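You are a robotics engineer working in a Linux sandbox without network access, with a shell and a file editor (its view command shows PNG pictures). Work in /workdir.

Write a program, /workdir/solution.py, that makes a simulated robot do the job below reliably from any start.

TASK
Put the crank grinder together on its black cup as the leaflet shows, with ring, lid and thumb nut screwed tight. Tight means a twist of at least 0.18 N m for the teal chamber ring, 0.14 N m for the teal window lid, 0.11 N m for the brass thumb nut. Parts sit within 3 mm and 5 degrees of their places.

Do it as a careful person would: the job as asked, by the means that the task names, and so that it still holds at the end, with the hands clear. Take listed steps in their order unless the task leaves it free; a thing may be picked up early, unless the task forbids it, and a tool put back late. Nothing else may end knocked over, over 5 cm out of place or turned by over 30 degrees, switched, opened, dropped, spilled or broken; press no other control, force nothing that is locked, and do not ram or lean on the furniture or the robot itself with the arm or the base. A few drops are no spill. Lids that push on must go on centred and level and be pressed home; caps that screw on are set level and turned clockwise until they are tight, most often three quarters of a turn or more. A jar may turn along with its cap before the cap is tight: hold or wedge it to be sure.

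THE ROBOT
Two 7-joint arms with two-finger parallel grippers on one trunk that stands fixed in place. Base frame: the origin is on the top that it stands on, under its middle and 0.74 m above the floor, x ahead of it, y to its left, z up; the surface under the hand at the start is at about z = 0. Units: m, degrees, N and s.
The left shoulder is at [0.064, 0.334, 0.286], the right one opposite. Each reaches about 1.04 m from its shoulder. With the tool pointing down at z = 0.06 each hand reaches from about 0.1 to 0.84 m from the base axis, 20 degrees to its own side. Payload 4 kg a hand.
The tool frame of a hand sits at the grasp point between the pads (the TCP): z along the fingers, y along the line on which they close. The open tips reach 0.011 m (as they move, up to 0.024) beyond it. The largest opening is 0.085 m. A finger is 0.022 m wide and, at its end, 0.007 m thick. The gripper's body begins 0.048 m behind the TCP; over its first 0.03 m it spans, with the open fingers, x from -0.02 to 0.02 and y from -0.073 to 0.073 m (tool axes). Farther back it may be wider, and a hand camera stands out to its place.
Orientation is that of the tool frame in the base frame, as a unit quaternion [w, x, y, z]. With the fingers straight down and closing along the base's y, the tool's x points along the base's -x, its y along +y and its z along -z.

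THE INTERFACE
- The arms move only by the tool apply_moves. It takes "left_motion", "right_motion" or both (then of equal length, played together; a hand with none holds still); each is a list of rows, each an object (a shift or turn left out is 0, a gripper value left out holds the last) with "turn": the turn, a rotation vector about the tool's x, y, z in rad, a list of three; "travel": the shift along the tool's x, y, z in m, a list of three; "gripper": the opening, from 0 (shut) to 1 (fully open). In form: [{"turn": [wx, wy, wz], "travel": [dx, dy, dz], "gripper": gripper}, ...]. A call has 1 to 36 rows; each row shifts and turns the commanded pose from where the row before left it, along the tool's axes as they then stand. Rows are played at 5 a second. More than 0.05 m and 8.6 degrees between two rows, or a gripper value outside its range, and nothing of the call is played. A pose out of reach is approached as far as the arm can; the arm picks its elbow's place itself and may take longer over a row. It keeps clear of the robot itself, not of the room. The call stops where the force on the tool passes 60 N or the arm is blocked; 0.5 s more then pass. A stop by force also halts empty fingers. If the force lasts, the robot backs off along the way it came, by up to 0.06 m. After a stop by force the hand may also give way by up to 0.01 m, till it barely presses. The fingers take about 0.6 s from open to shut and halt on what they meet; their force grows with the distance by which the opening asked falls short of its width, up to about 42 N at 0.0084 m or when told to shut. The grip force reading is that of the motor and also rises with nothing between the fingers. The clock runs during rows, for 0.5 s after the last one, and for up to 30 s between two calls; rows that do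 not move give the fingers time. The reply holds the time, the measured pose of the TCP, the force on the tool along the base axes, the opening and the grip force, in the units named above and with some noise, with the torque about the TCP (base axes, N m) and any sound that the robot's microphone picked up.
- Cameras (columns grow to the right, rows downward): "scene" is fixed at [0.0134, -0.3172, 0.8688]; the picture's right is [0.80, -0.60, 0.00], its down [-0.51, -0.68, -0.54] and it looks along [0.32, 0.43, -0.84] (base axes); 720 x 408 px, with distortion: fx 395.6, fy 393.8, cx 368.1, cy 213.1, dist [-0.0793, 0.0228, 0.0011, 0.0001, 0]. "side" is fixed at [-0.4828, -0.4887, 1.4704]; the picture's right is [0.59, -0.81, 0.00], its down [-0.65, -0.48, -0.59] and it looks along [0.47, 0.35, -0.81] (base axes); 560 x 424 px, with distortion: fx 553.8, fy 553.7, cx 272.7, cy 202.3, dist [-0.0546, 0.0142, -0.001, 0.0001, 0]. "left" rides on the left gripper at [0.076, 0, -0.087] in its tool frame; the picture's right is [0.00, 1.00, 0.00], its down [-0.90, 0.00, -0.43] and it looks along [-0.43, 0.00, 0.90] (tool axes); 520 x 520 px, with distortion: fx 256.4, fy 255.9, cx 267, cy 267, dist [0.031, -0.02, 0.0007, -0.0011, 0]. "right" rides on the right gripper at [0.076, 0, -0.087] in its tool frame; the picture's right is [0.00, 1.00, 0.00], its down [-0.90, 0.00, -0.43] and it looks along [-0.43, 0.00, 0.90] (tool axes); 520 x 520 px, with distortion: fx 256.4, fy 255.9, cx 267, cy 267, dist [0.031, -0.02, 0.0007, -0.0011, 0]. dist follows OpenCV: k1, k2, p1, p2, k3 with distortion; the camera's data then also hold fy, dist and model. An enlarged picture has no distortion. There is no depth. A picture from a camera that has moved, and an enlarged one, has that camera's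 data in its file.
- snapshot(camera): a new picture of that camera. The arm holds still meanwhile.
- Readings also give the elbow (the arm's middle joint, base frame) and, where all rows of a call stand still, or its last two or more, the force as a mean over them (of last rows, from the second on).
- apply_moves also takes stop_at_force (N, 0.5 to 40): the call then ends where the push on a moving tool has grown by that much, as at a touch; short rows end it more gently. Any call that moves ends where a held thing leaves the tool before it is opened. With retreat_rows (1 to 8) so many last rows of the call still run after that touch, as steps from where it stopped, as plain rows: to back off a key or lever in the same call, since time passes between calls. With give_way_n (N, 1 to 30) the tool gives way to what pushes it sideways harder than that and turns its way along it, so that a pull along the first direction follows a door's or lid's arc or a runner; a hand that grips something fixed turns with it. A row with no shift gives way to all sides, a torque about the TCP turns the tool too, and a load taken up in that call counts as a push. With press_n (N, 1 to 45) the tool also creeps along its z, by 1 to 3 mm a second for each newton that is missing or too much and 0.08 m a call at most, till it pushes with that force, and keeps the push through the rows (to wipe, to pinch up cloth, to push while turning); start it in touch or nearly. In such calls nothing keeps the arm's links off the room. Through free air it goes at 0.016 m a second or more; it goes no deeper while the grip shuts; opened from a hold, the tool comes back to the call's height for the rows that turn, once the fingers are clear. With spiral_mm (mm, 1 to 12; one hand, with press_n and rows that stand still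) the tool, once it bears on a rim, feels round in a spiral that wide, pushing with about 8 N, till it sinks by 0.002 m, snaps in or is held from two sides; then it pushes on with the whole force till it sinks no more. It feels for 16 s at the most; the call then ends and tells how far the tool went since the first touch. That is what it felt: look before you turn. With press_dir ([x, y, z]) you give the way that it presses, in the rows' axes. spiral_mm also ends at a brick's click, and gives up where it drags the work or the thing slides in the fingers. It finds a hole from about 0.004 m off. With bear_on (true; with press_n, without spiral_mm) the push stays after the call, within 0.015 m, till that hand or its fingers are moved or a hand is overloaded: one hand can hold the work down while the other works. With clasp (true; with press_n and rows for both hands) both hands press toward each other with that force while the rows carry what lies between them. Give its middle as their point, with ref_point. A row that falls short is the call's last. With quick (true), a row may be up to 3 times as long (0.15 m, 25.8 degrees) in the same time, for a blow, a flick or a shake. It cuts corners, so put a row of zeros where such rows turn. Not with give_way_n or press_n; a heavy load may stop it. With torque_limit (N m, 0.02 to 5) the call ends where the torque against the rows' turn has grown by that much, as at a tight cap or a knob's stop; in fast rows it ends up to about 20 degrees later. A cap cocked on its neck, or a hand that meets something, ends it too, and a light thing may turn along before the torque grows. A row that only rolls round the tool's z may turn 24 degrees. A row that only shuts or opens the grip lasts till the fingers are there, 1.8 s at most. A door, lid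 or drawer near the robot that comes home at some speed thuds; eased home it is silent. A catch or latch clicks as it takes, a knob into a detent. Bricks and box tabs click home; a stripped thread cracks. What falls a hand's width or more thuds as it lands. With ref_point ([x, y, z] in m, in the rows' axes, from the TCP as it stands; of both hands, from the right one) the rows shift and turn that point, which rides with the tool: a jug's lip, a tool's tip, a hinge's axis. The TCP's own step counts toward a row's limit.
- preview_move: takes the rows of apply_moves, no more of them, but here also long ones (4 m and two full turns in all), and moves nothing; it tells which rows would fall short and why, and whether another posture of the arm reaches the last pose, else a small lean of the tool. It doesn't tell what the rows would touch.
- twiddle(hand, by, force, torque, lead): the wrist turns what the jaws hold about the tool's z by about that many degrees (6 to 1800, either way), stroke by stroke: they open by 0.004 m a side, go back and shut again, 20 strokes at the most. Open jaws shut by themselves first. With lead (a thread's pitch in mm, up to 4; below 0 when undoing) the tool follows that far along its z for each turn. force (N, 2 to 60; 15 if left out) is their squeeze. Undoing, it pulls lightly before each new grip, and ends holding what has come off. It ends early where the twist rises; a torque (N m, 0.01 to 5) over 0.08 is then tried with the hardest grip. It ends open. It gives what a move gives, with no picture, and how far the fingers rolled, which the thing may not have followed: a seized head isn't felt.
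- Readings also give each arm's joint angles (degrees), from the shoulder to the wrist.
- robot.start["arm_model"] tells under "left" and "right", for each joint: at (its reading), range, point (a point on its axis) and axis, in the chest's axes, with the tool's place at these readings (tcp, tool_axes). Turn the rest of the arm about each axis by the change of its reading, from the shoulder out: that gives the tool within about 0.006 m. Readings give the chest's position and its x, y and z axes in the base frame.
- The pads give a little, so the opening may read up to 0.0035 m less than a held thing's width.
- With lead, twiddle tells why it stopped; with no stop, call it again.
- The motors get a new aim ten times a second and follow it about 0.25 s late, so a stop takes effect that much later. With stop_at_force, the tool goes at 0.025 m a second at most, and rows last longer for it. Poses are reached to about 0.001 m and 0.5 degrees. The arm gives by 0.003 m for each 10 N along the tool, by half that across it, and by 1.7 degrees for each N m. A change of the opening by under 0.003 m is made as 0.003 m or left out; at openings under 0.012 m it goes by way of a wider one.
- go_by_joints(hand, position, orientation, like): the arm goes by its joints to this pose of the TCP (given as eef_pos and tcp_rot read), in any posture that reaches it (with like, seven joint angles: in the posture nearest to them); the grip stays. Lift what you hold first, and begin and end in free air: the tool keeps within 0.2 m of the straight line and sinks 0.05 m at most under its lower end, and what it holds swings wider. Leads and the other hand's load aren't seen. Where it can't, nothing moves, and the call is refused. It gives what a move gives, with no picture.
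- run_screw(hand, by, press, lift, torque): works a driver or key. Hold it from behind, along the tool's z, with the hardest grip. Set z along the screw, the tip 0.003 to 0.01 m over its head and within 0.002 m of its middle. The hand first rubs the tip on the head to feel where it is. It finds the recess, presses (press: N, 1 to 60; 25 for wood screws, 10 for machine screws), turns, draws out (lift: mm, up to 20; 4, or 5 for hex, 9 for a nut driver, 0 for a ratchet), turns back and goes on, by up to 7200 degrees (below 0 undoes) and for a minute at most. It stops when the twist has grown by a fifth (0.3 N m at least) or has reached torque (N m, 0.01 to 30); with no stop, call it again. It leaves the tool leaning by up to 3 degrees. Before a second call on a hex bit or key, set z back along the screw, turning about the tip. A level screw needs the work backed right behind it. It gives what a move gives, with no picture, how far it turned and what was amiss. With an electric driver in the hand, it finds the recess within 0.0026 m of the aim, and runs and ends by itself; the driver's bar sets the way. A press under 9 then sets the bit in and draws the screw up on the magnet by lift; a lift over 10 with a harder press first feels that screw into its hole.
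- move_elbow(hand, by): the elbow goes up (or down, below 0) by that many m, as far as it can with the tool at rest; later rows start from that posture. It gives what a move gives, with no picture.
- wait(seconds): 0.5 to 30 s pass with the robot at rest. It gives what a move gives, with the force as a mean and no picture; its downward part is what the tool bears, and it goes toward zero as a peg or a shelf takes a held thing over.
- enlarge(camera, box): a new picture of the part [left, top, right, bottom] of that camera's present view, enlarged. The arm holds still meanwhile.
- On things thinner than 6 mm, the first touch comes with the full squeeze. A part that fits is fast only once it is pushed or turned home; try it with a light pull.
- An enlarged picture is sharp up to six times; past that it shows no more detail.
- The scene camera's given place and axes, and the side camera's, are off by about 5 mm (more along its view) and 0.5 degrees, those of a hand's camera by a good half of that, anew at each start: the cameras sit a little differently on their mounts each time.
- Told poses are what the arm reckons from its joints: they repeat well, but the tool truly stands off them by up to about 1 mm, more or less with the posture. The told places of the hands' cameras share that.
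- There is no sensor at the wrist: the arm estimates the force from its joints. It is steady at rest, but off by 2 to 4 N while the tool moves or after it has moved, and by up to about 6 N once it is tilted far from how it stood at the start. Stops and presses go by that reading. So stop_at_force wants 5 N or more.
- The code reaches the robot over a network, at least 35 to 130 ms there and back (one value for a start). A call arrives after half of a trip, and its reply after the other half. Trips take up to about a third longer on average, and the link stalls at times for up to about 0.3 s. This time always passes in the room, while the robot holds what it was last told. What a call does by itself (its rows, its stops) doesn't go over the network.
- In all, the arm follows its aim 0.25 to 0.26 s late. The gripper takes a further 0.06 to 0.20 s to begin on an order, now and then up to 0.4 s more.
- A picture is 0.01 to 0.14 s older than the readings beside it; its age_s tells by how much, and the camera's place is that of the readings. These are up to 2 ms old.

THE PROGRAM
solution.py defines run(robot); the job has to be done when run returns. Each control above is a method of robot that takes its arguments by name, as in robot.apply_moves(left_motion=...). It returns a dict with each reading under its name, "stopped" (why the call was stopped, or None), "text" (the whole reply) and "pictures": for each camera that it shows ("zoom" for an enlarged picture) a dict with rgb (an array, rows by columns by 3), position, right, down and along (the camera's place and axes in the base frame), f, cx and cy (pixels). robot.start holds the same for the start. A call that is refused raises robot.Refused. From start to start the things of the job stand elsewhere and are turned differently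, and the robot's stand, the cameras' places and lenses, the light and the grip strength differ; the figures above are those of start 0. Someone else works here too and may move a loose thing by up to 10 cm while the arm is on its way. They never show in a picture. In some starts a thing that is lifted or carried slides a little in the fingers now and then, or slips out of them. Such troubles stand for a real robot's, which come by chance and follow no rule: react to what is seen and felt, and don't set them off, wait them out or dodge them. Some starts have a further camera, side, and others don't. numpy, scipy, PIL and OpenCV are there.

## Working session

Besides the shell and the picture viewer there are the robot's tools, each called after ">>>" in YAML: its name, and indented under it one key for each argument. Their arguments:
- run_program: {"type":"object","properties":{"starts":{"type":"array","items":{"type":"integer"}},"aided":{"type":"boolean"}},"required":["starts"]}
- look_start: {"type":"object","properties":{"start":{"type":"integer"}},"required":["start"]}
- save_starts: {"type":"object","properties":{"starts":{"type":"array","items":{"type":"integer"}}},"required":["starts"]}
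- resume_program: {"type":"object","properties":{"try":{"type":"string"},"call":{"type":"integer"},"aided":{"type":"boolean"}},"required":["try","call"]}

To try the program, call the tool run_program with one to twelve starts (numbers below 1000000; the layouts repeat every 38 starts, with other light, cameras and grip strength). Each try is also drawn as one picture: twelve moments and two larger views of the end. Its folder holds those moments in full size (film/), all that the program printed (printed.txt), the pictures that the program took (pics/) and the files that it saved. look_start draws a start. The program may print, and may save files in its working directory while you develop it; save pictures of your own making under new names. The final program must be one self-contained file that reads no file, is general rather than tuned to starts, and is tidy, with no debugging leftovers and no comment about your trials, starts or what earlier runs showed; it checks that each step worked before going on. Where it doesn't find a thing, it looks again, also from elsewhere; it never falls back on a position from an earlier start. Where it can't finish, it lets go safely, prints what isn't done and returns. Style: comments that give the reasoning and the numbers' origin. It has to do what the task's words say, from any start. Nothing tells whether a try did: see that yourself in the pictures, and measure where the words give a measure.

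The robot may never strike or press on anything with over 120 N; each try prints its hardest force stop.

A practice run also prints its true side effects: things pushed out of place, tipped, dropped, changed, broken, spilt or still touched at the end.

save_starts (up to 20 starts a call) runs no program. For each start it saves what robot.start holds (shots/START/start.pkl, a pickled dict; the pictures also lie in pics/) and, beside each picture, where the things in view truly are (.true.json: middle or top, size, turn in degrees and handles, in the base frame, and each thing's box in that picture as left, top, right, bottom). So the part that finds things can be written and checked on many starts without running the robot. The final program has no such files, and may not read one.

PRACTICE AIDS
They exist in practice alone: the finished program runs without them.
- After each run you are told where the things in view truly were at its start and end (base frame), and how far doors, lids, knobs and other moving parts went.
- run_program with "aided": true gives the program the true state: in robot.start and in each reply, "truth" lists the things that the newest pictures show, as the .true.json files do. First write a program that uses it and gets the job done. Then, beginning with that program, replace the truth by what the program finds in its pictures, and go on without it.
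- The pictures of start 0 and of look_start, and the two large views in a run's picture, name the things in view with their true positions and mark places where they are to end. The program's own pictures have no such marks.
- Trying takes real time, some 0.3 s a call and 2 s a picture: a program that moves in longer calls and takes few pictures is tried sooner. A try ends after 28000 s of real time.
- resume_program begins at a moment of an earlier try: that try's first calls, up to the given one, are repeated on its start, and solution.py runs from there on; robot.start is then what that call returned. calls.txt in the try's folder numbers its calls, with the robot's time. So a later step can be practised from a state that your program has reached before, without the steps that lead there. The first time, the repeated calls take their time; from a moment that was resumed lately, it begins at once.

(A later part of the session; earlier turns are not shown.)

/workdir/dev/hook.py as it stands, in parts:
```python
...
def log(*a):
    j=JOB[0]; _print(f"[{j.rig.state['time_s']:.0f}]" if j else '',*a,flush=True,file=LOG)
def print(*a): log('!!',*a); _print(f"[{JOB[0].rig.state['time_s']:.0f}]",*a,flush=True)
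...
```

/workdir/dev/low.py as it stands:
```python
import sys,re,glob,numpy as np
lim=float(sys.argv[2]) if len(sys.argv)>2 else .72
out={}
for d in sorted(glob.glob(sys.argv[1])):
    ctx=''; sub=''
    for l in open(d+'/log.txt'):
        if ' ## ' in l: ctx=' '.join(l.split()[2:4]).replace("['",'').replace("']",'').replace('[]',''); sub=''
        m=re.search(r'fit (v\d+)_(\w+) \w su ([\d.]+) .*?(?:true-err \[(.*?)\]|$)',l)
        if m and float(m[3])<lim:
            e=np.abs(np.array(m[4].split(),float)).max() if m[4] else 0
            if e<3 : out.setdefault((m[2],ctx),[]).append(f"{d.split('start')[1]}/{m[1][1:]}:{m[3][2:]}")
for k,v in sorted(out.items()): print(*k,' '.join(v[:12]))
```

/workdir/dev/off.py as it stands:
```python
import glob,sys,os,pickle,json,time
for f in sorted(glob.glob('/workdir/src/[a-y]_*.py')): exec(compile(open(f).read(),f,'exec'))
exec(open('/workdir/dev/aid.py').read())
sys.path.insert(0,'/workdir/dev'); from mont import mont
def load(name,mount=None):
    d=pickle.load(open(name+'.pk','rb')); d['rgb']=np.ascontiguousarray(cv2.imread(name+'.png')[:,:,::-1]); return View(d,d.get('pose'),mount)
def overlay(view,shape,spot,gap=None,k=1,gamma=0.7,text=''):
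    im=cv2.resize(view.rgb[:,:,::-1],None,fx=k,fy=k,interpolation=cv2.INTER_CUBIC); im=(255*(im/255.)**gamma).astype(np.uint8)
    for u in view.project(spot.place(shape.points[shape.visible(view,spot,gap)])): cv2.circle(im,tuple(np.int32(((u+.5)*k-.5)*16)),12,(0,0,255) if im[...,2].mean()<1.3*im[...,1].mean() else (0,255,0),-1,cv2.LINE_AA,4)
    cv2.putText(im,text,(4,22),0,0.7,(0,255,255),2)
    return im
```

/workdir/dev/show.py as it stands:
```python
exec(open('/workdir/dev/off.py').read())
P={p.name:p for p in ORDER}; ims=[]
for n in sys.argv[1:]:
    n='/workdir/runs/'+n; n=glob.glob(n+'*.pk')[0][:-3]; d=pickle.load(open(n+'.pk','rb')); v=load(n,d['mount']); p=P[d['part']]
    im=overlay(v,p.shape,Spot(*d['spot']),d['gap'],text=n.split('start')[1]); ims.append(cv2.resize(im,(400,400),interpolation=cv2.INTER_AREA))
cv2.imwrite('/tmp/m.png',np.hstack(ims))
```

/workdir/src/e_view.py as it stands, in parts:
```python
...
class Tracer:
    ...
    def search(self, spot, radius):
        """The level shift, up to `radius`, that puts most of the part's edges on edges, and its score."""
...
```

```bash
cd /workdir; cat dev/winds.py | head -20; python3 dev/winds.py 'runs/041_*' 2>&1 | cut -c1-200 | head -50; python3 dev/low.py 'runs/041_*' | cut -c1-170 | head -50
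```

```text
import re,sys,glob
for d in sys.argv[1:]:
    L=open(d+'/log.txt').read().split('\n'); last=None; g=''
    for i,l in enumerate(L):
        m=re.search(r' N ([\d.]+) True',l)
        if m: g=m.group(1)
        if '  truth' in l:
            y=[int(v) for v in re.findall(r'\)y(-?\d+)',l)]; w=lambda a:(a+180)%360-180
            if last and wind:
                nut='nut' in l; a,b=last,y
                print(d[5:],'N',g,('nut d(nut-rotor) %d crank-rotor %d->%d'%(w(b[0]-b[2]-a[0]+a[2]),(a[1]-a[2]+45)%90-45,(b[1]-b[2]+45)%90-45) if nut else 'd(ring-cup) %d d(lid-ring) %d dcup %d'%(w(b[1]-b[0]-a[1]+a[0]),w(b[2]-b[1]-a[2]+a[1]),w(b[0]-a[0]))),'|',wind[:130]); wind=None
            last=y; wind=None
        if '  wind' in l: wind=l.split('wind')[1].replace('0.','.')
Traceback (most recent call last):
  File "/workdir/dev/winds.py", line 3, in <module>
    L=open(d+'/log.txt').read().split('\n'); last=None; g=''
      ~~~~^^^^^^^^^^^^^^
FileNotFoundError: [Errno 2] No such file or directory: 'runs/041_*/log.txt'
crank  129/036:19
crank tighten_nut  117/093:70 117/102:64 119/082:70 119/086:62 120/087:69 120/095:64 122/103:68 122/112:70 124/095:71 124/106:64 125/098:65 125/101:63
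cup  125/009:00 125/014:02 125/019:02
lid  120/011:71 122/009:46 124/014:24 124/034:05 128/012:57 129/011:04 129/026:05
lid put_on nut 117/078:65 119/066:66 120/072:61 122/088:68 124/081:60 125/083:66 126/095:63 128/085:62 129/086:68 129/088:66 131/082:59 133/074:63
lid recover lid 131/066:20 131/067:29
lid tighten lid 131/064:18 131/065:25
lid tighten_nut  117/092:67 117/095:65 119/078:62 119/081:65 120/086:61 120/089:67 122/102:65 122/105:63 124/094:65 124/097:65 125/097:63 125/100:69
nut run_down nut 124/090:69 124/091:69 133/084:71
nut tighten_nut  120/088:69 120/094:65 131/096:64 131/099:60 131/102:62
plate  128/009:03 128/017:02 128/025:05
ring  120/009:47 120/014:37 120/021:35 124/013:19 124/021:08 124/022:46 125/030:32 126/019:36 126/020:16 128/010:43 129/009:37 129/022:06
rotor  117/021:23
rotor put_on rotor 117/059:71 122/062:00 128/066:69 131/053:70
screen put_on screen 126/039:69
```

View /workdir/runs/041_start131/film.png

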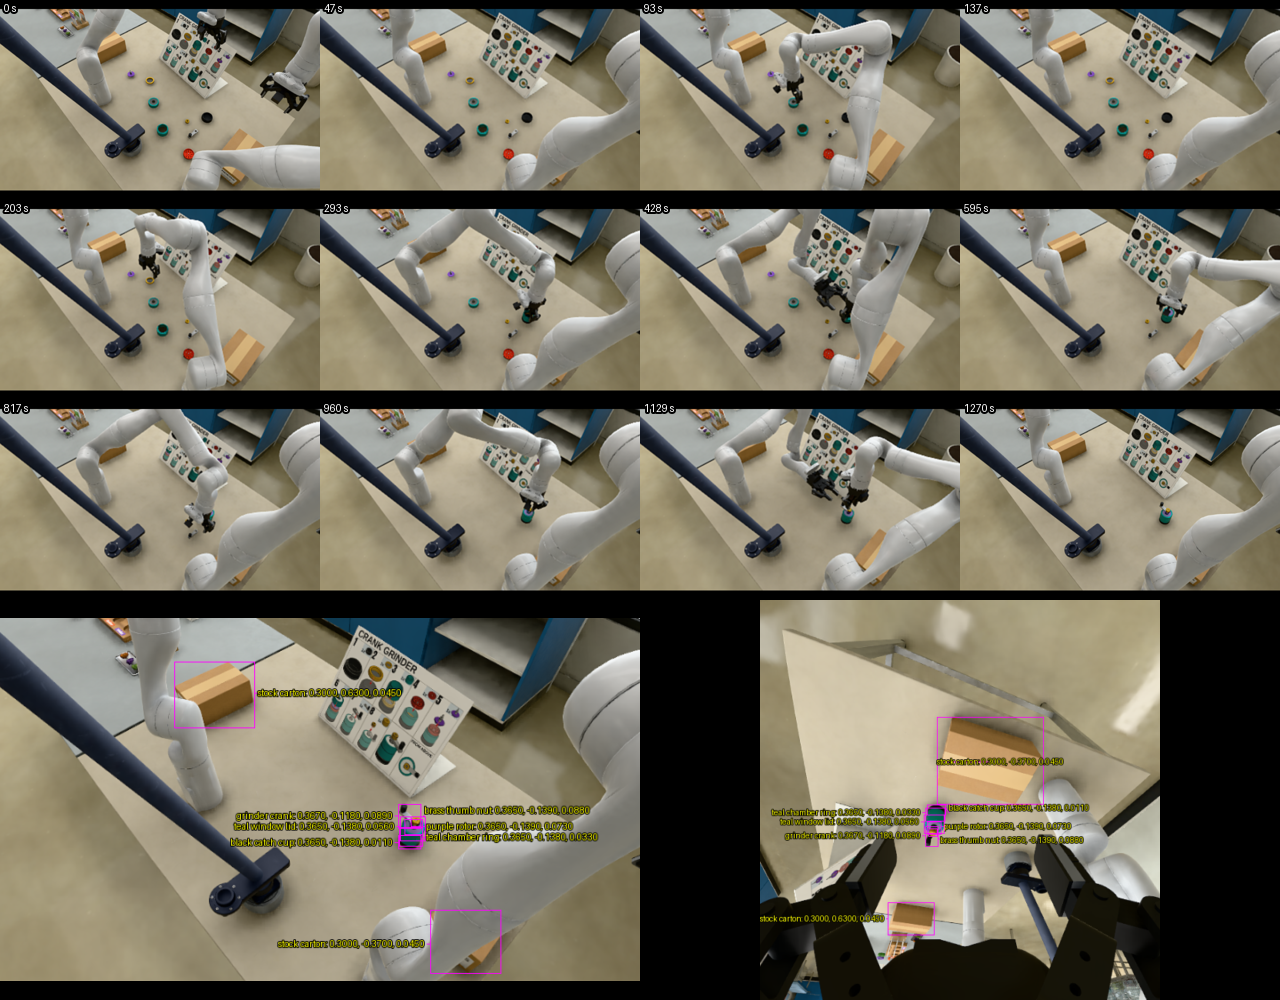

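```bash
cd /workdir && cat > dev/tw.py <<'E'
import re,sys,glob
for d in sorted(glob.glob(sys.argv[1])):
    L=open(d+'/log.txt').read().split('\n'); step=''; out={}; N=[]
    for i,l in enumerate(L):
        m=re.search(r'## (tighten_nut|tighten) (\S+)',l)
        if m: step='nut' if 'nut' in m.group(1) else m.group(2).strip("[]'"); out[step]=[]
        m=re.search(r' N ([\d.]+) True',l)
        if m: N.append(float(m.group(1)))
        if '  wind' in l:
            f=[float(x) for x in l.split('wind')[1].split()]
            if step=='nut': out[step].append(f'{max(f):.2f}')
            else:
                h=[float(x) for x in L[i+1].split()[1:]]; out[step].append(f'{max(f):.2f}/{max(h):.2f}x{len(f)}')
    print(d.split('start')[1],'N',sorted(N)[len(N)//2] if N else '',*[f"| {k} {' '.join(v)}" for k,v in out.items()])
E
python3 dev/tw.py 'runs/041_*'; awk '/^\[(6[3-9][0-9]|7[0-3][0-9])\]/' runs/041_start131/log.txt | cut -c1-150 | head -30; python3 dev/show.py 041_start131/v063 041_start131/v064 041_start131/v065 041_start131/v066
```

```text
117 N 24.8 | ring 0.59/0.31x6 | lid 0.53/0.76x11 | nut 0.24 0.22 0.20 0.23
119 N 29.8 | ring 0.77/0.51x4 | lid 0.78/0.59x4 | nut 0.14 0.25
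120 N 36.7 | ring 0.79/0.45x5 | lid 0.83/0.65x11 | nut 0.30 0.18 0.24
122 N 21.7 | ring 0.64/0.36x5 | lid 0.63/0.59x7 | nut 0.24 0.19 0.16 0.22
124 N 21.7 | ring 0.69/0.68x8 | lid 0.69/0.19x20 | nut 0.27 0.16 0.16 0.19 0.18 0.20
125 N 21.9 | ring 0.56/0.84x6 | lid 0.55/0.57x16 | nut 0.20 0.17 0.19 0.22 0.20 0.19
126 N 34.8 | ring 0.73/0.60x4 | lid 0.66/0.68x9 | nut 0.28 0.24
128 N 20.8 | ring 0.46/0.52x30 0.57/0.57x30 0.49/0.41x6 | lid 0.49/0.32x15 | nut 0.18 0.21 0.19 0.20 0.18 0.19
129 N 30.7 | ring 0.70/0.60x4 | lid 0.70/0.40x11 | nut 0.22 0.17 0.21 0.22
131 N 24.7 | ring 0.61/0.75x18 | lid 0.71/0.55x21 | nut 0.17 0.17 0.18 0.19 0.17 0.17
133 N 35.8 | ring 0.63/0.52x8 | lid 0.56/0.42x7 | nut 0.29 0.19 0.26
134 N 35.7 | ring 0.82/0.70x5 | lid 0.64/0.69x10 | nut 0.19 0.23
[630] ## tighten ['lid'] call 378
[646]   go left [  0.376  -0.07    0.072 -90.106 -79.787   0.162] q [ 16  69  -1 122  72 -82  11]
[650]   go right [  0.376  -0.139   0.123 -60.001   0.141  -0.214] q [  14   25  -22  116   14   41 -105]
[650]  fit v063_lid r su 0.87 at [ 376.2 -139.1   44.8] tilt 0.0
[656]   gap right 56.2 N 24.2 True
[656]   top height -0.0 
[657]  fit v064_lid r su 0.18 at [ 378.5 -143.6   71.8] tilt 7.1
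[657]  fit v065_lid r su 0.25 at [ 368.7 -138.5   67.4] tilt 31.2
[657] !! At the lid: the stack has shifted in the fingers.
[657] ## recover ['lid'] call 396
[657] # let_go []
[663]  fit v066_lid r su 0.20 at [ 374.2 -137.6   74. ] tilt 12.3
[663]  fit v067_lid r su 0.29 at [ 372.  -134.    63.6] tilt 33.8
[666]   lower from [ 0.3  0.9 26.1] miss [0. 0. 0.]
[667]    stopped: stopped in row 3 (right hand): the force on the tool changed by as much as was asked; the commanded  call 404
[668]    stopped: stopped in row 3 (right hand): the force on the tool changed by as much as was asked; the commanded  call 405
[668]   lowered [-0.3  0.4 26.3] tilt 0 F [0.1, 0.1, 0.0]
[690] # locate ['lid']
[693]   go right [ 0.376 -0.139  0.301  0.115 -0.     0.458] q [  1  13 -37  96   8  74 -39]
[697]   go right [  0.374  -0.14    0.158 -99.817   0.102   0.235] q [  18   20  -17  114    8   47 -139]
[697]  fit v069_lid r su 0.85 at [ 375.9 -140.2   44.9] tilt 0.0
[697] ## run_down ['lid'] call 423
[702]   go right [ 0.377 -0.14   0.124 29.796  0.421 -0.244] q [ -4  32 -49 116  33  47 -34]
[706]  fit v070_lid r su 0.87 at [ 376.  -140.    44.8] tilt 0.0
[711]   gap right 55.4 N 24.7 True
[711]   top height -0.0 
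[724] ## tighten ['lid'] call 438
```

View /tmp/m.png

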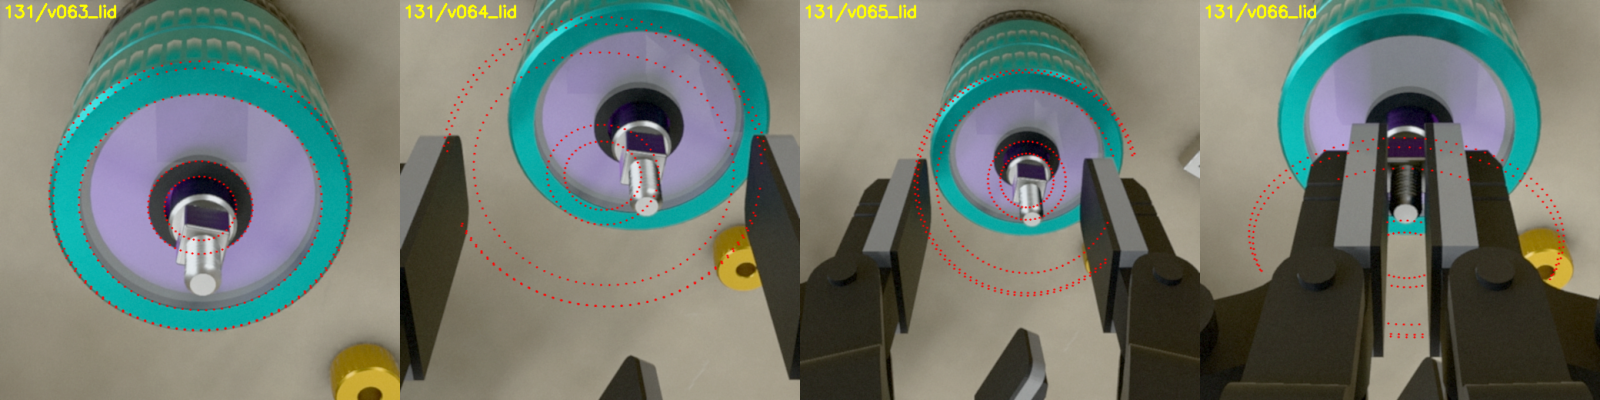

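```bash
cd /workdir && grep -h -E "fit v0(0|1|2)|leaflet|cartons" runs/041_start125/log.txt | cut -c1-110 | head -8; grep -h -E "fit v0(0|1|2)" runs/041_start128/log.txt | cut -c1-110 | head -6;  grep -h -E "fit v0(0|1|2)" runs/041_start124/log.txt | cut -c1-110 | head -8; python3 dev/show.py 041_start125/v009 041_start128/v009 041_start124/v013 041_start129/v011; grep -c "stack has shifted\|slipped" runs/037_*/log.txt runs/041_*/log.txt | sed 's/runs.//;s/.log.txt//' | tr '\n' ' '
```

```text
[52] leaflet (array([0.608, 0.102, 0.   ]), np.float64(-1.0), np.float64(31.051603615283966))
[52] cartons [([0.401, -0.467], -88, [0.13, 0.2]), ([0.399, 0.526], -4, [0.2, 0.13])]
[68]  fit v009_cup r su 0.00 at [ 502.3 -144.6   10. ] tilt 0.0
[72]  fit v010_ring r su 0.86 at [542.2  80.2  -6.1] tilt 0.0
[77]  fit v011_ring r su 0.81 at [542.   76.   -5.3] tilt 0.0
[80]  fit v012_ring r su 0.81 at [542.5  75.4  -6.7] tilt 0.0
[85]  fit v013_ring r su 0.84 at [547.3  76.1  -6.3] tilt 0.0
[102]  fit v014_cup l su 0.02 at [ 492.2 -146.3   12.3] tilt 0.0
[65]  fit v009_plate r su 0.03 at [285.1  46.9   3.6] tilt 0.0
[69]  fit v010_ring r su 0.43 at [459.2 202.   -5.5] tilt 0.0
[71]  fit v011_lid r su 0.91 at [459.2 201.8   0.6] tilt 0.0
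[76]  fit v012_lid r su 0.57 at [461.7 203.4   1.5] tilt 0.0
[82]  fit v013_ring r su 0.80 at [ 478.8 -246.8    0.7] tilt 0.0
[87]  fit v014_ring r su 0.82 at [ 481.6 -249.2    0.5] tilt 0.0
[62]  fit v009_cup r su 0.83 at [325.9 127.    1.5] tilt 0.0
[68]  fit v010_cup r su 0.89 at [326.4 124.9   1.4] tilt 0.0
[70]  fit v011_cup r su 0.82 at [326.2 124.8   1.6] tilt 0.0
[76]  fit v012_cup r su 0.83 at [328.5 125.6   1.7] tilt 0.0
[98]  fit v013_ring l su 0.19 at [ 306.2 -163.4    9.6] tilt 0.0
[101]  fit v014_lid l su 0.24 at [ 304.1 -158.4   15.1] tilt 0.0
[104]  fit v015_cup l su 0.89 at [326.  122.7  -1.7] tilt 0.0
[109]  fit v016_cup l su 0.96 at [330.7 124.8  -2.1] tilt 0.0
037_start0:1 037_start13:0 037_start16:3 037_start2:5 037_start21:0 037_start29:3 037_start39:1 037_start65:3 041_start117:0 041_start119:0 041_start120:0 041_start122:2 041_start124:0 041_start125:0 041_start126:2 041_start128:0 041_start129:0 041_start131:1 041_start133:0 041_start134:2 
```

View /tmp/m.png

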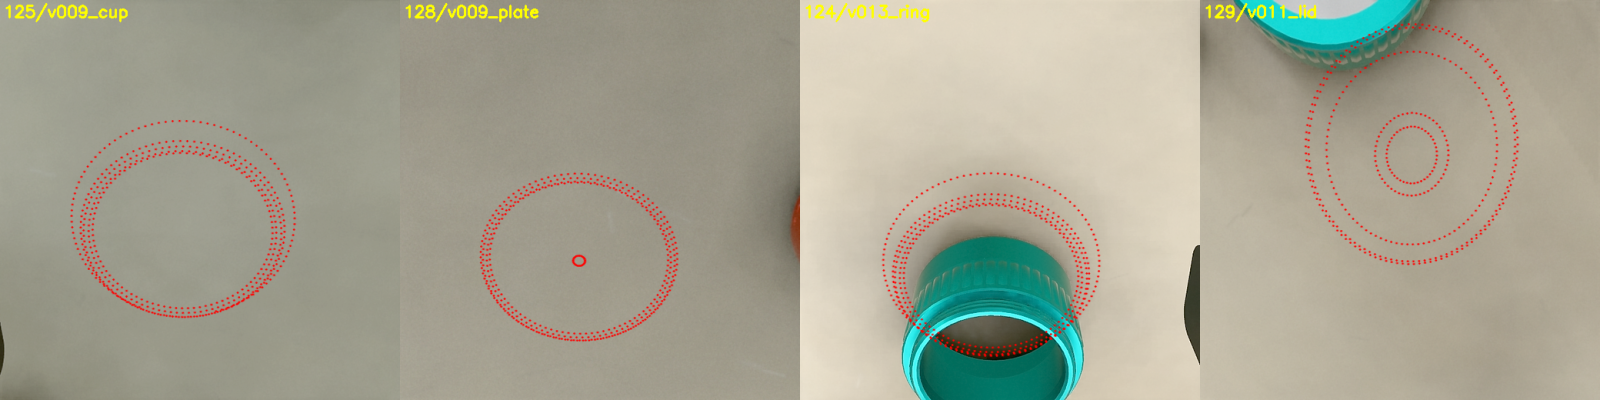

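```bash
cd /workdir && cp -r src dev/src_old5 && awk 'length>120 {print FILENAME":"FNR":"$0}' src/*.py | sed 's/^src.//'
```

```text
d_rig.py:84:                point, tool = point + tool @ row.get("travel", np.zeros(3)), tool @ rotation(row.get("turn", np.zeros(3)))
d_rig.py:137:            marks[able] = np.where(room > 0.002, 500 * np.minimum(room, 0.02) + np.minimum(slack[able], 30) / 6, -np.inf)
d_rig.py:168:        return "every row is in reach" in self.call("preview_move", **{hand + "_motion": rows_along(start, picked)})["text"]
d_rig.py:261:            stopped = self.call("go_by_joints", hand=hand, position=entry[:3].tolist(), orientation=[w, x, y, z], like=like.tolist())["stopped"]
d_rig.py:270:        q = arm.follow(self.joints(hand), np.array([[turned(pose, pose[:3], sense * angle) for angle in angles] for sense in (1, -1)]))
e_view.py:116:        rays = self.points[index, None] + (sight / norm(sight)[:, None])[index, None] * np.arange(0.7, 56, 0.7)[:, None] * MM
e_view.py:164:        slopes = np.array([((self.view.project(points + MM * axis) - pixels) * normals).sum(1) / MM for axis in np.eye(3)[:2]])
e_view.py:175:        edges = np.array([np.minimum(norm(dx * x + dy * y) * cell, 0.25) for x, y, _ in toward(np.arange(0, 180, 22.5))])
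e_view.py:178:        edges = np.array([cv2.resize(cv2.GaussianBlur(edge, (0, 0), 0.6 * cell), None, fx=1 / cell, fy=1 / cell) for edge in edges])
e_view.py:179:        windows = sliding_window_view(np.pad(edges, ((0, 0), (span, span + 2), (span, span + 2))), (2 * span + 1,) * 2, (1, 2))
e_view.py:187:            sights.append(self.view.axes @ np.r_[(self.view.project(spot.point) + shift - self.view.middle) / self.view.focal, 1])
e_view.py:195:        peaks = np.where((mid > left) & (mid >= right) & (mid > 0.012), mid ** 0.5, 0) * np.exp(-0.5 * (offsets / width) ** 2)
e_view.py:234:        spot = start.moved(solve(lambda change: np.concatenate([t.weights * t.misses(start.moved(change)) for t in tracers]), spread))
f_parts.py:30:        self.drums = np.array([[vec(x, 0, z) + radius * out for z in (0, height) for out in around] for x, radius, height in bulk]) * MM
f_parts.py:41:        return [drum(rims.mean(0), norm((rims - rims.mean(0))[:, :2]).max(), rims[:, 2].max()) for rims in spot.place(self.drums)]
f_parts.py:62:              dict(circles=[(24.55, 4.3), (21.5, 0.5), (18.42, 0.8)], tubes=[(18.6, 21.3, 0.6, 4)], walls=[(24.55, 4.3, 11.7)]))
f_parts.py:66:            dict(circles=[(27.85, 0.3), (25.4, 0.3), (21.9, 12.3)], tubes=[(25.6, 27.7, 0.4, 12.5)], walls=[(28, 1, 27.5)]), thread=(3.4, 1.5))
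f_parts.py:68:             dict(circles=[(24.55, 15.25), (22.28, 15.35), (22.9, 16.1), (23.85, 16.2), (1.5, 14.6)], tubes=[(22.4, 24.4, 4, 15.2)]),
f_parts.py:69:             dict(circles=[(24.55, 4), (21.7, 0), (18.42, 0)], tubes=[(18.5, 21.5, 0.2, 4), (0, 22.4, 4.2, 6)], walls=[(24.55, 4, 15.2)]))
f_parts.py:75:           dict(circles=[(28, 21.4), (27.1, 22.5), (22.4, 22.5), (9.65, 22.5), (6.62, 22.6)], tubes=[(25.6, 27.7, 0.4, 21.3)]),
f_parts.py:83:                  + [(x, side * y, 0, x, side * y, 7.5) for x, y in ((-8.93, 8.93), (8.93, 8.93), (49, 6.8)) for side in (-1, 1)],
g_eyes.py:42:            return find(Tracer(self.zoom(hand, points, radius + 0.003), shape, self.rig.gap(hand)), guesses, radius, spread)
g_eyes.py:61:            x = solve(lambda x: np.concatenate([t.weights * t.misses(spot) for t, spot in zip(tracers, arrange(x))]), spread)
g_eyes.py:76:    spots = [refine([tracer], start, spread) for spot, _ in found[:3] for start in (spot, tracer.search(spot, 0.003)[0])]
g_eyes.py:86:    points = np.linalg.solve(across.sum(0) + 0.01 * np.eye(3), (apply(across, origins).sum(0) + 0.01 * np.array([g.point for g in guesses]))[..., None])
g_eyes.py:108:    best = surest(judge(guess) for low, high in bands for guess in [guess for guess in guesses if low <= guess.tilt < high][:2])
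g_eyes.py:111:        return surest(judge(spot) for spot in (best.spot, Spot(best.spot.place(NUT.height * UP), best.spot.axes @ DOWN)))
h_survey.py:7:CHART = np.stack(np.meshgrid(np.arange(-0.36, 0.86, CELL), np.arange(-0.8, 0.8, CELL), [0.0], indexing="ij"), -1)[:, :, 0]
h_survey.py:62:        mask = cv2.morphologyEx(self.chart(part.colour, height, known)[0].astype(np.uint8), cv2.MORPH_CLOSE, np.ones((3, 3)))
h_survey.py:83:                pixels, covered = overview.place(feet[:, None] + MM * np.array(places) @ np.array([toward(yaw + 90.0), slope]))
h_survey.py:117:            boxes.append((CHART[0, 0] + vec(row * CELL, column * CELL, CARTON_HEIGHT / 2), -angle, (depth * CELL, width * CELL, CARTON_HEIGHT)))
h_survey.py:128:        against = sum(len(found) == 0 and o.sees(middle + (floor + part.patch[2]) * UP, furniture) for found, o in zip(near, overviews))
i_bench.py:77:        if not (arrived and abs(rig.joints(hand)[2]) < 25) and not rig.leap(hand, PARK[hand], obstacles) and not arrived:
i_bench.py:91:        marks = np.array([rig.rate(hand, poses, gap, obstacles, self.load(hand), flip) - self.parked(hand) for hand in hands]) + bonus
i_bench.py:111:        choices = np.array([(yaw, pitch, more) for yaw in range(0, 360, 20) for pitch in (0, -25, 25) for more in (0, 0.08)], float)
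i_bench.py:161:            for point in candidates(part, overviews, self.furniture + self.rig.body)[:2 if part.colour == "teal" else 1]:
i_bench.py:226:        heights = [other.top(self.spots[other]) for other in self.others(*self.built) if norm((self.spots[other].point - point)[:2]) < 0.04]
i_bench.py:240:        known = [rims for other in others if part.colour in (other.colour, "black") for rims in self.spots[other].place(other.drums)]
i_bench.py:268:            if seeing and not any((norm((overview.patches(part, hiding, upright=False) - point)[:, :2]) < 0.015).any() for overview in seeing):
j_hands.py:30:            ways += [(grip, yaw, pitch) for yaw in yaws for pitch in (range(-36, 37, 12) if stands else range(-66, 67, 6))]
j_hands.py:43:            poses = np.array([[shifted(goal, (OVERHEAD + 0.014 - way[0].point[2]) * UP), goal] for way, goal in zip(ways, goals)])
j_hands.py:105:            guesses = guess.variants(0.003 * np.arange(-scope, scope + 1), np.arange(-12 * scope, 12 * scope + 1, 3.0)[:, None] * closing)
j_hands.py:122:        while rig.line(hand, shifted(goal, -0.002 * UP), 0.0015, stop_at_force=TOUCH) and rig.pose(hand)[2] < height - 0.001:
j_hands.py:167:        costs = {lean: (needed - lean) / 3 + 20 * (needed - lean > limit) for lean in np.minimum(np.arange(30, 73, 6), needed)}
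k_build.py:22:    return grip_pose(site + (CRANK.seat + 0.02) * UP - CRANK_ARM * toward(yaw + ahead), yaw, KNOB_PITCH, KNOB_WIDTH, 0.01)
k_build.py:41:        grips = np.array([knob_grip(site, yaw) if part is NUT else stack_grip(site + (0.06 + extra) * UP, yaw) for yaw, extra in ways])
k_build.py:42:        tops = np.array([[pose_at(site + 0.125 * UP, yaw + turn) for turn in np.linspace(-SWAY - 5, SWAY + 5, 7)] for yaw, _ in ways])
k_build.py:51:            bonus.append(np.where(apart > 0.03, marks + 30 * np.minimum(apart, 0.15) - 100 * ways[:, 1] - 19.5, -np.inf))
k_build.py:54:        return np.array([[backed(grip, 0.06), grip, shifted(grip, by), shifted(grip, -by)] for grip, by in zip(grips, aside)]), np.array(bonus)
k_build.py:66:            marks.append((np.array([self.rig.rate(hand, poses, FULL_GAP, obstacles, flip=True) for hand in HANDS]) + bonus).max())
k_build.py:103:        scores = [np.sqrt(np.minimum(tracer.profiles(standing(self.spots[ROTOR].point, yaw), 1)[3], 0.15)).mean() for yaw in yaws]
k_build.py:111:        return np.array([[inside.level(self.site + height * UP - back * toward(yaw), yaw + turn) for height, back, turn in
```

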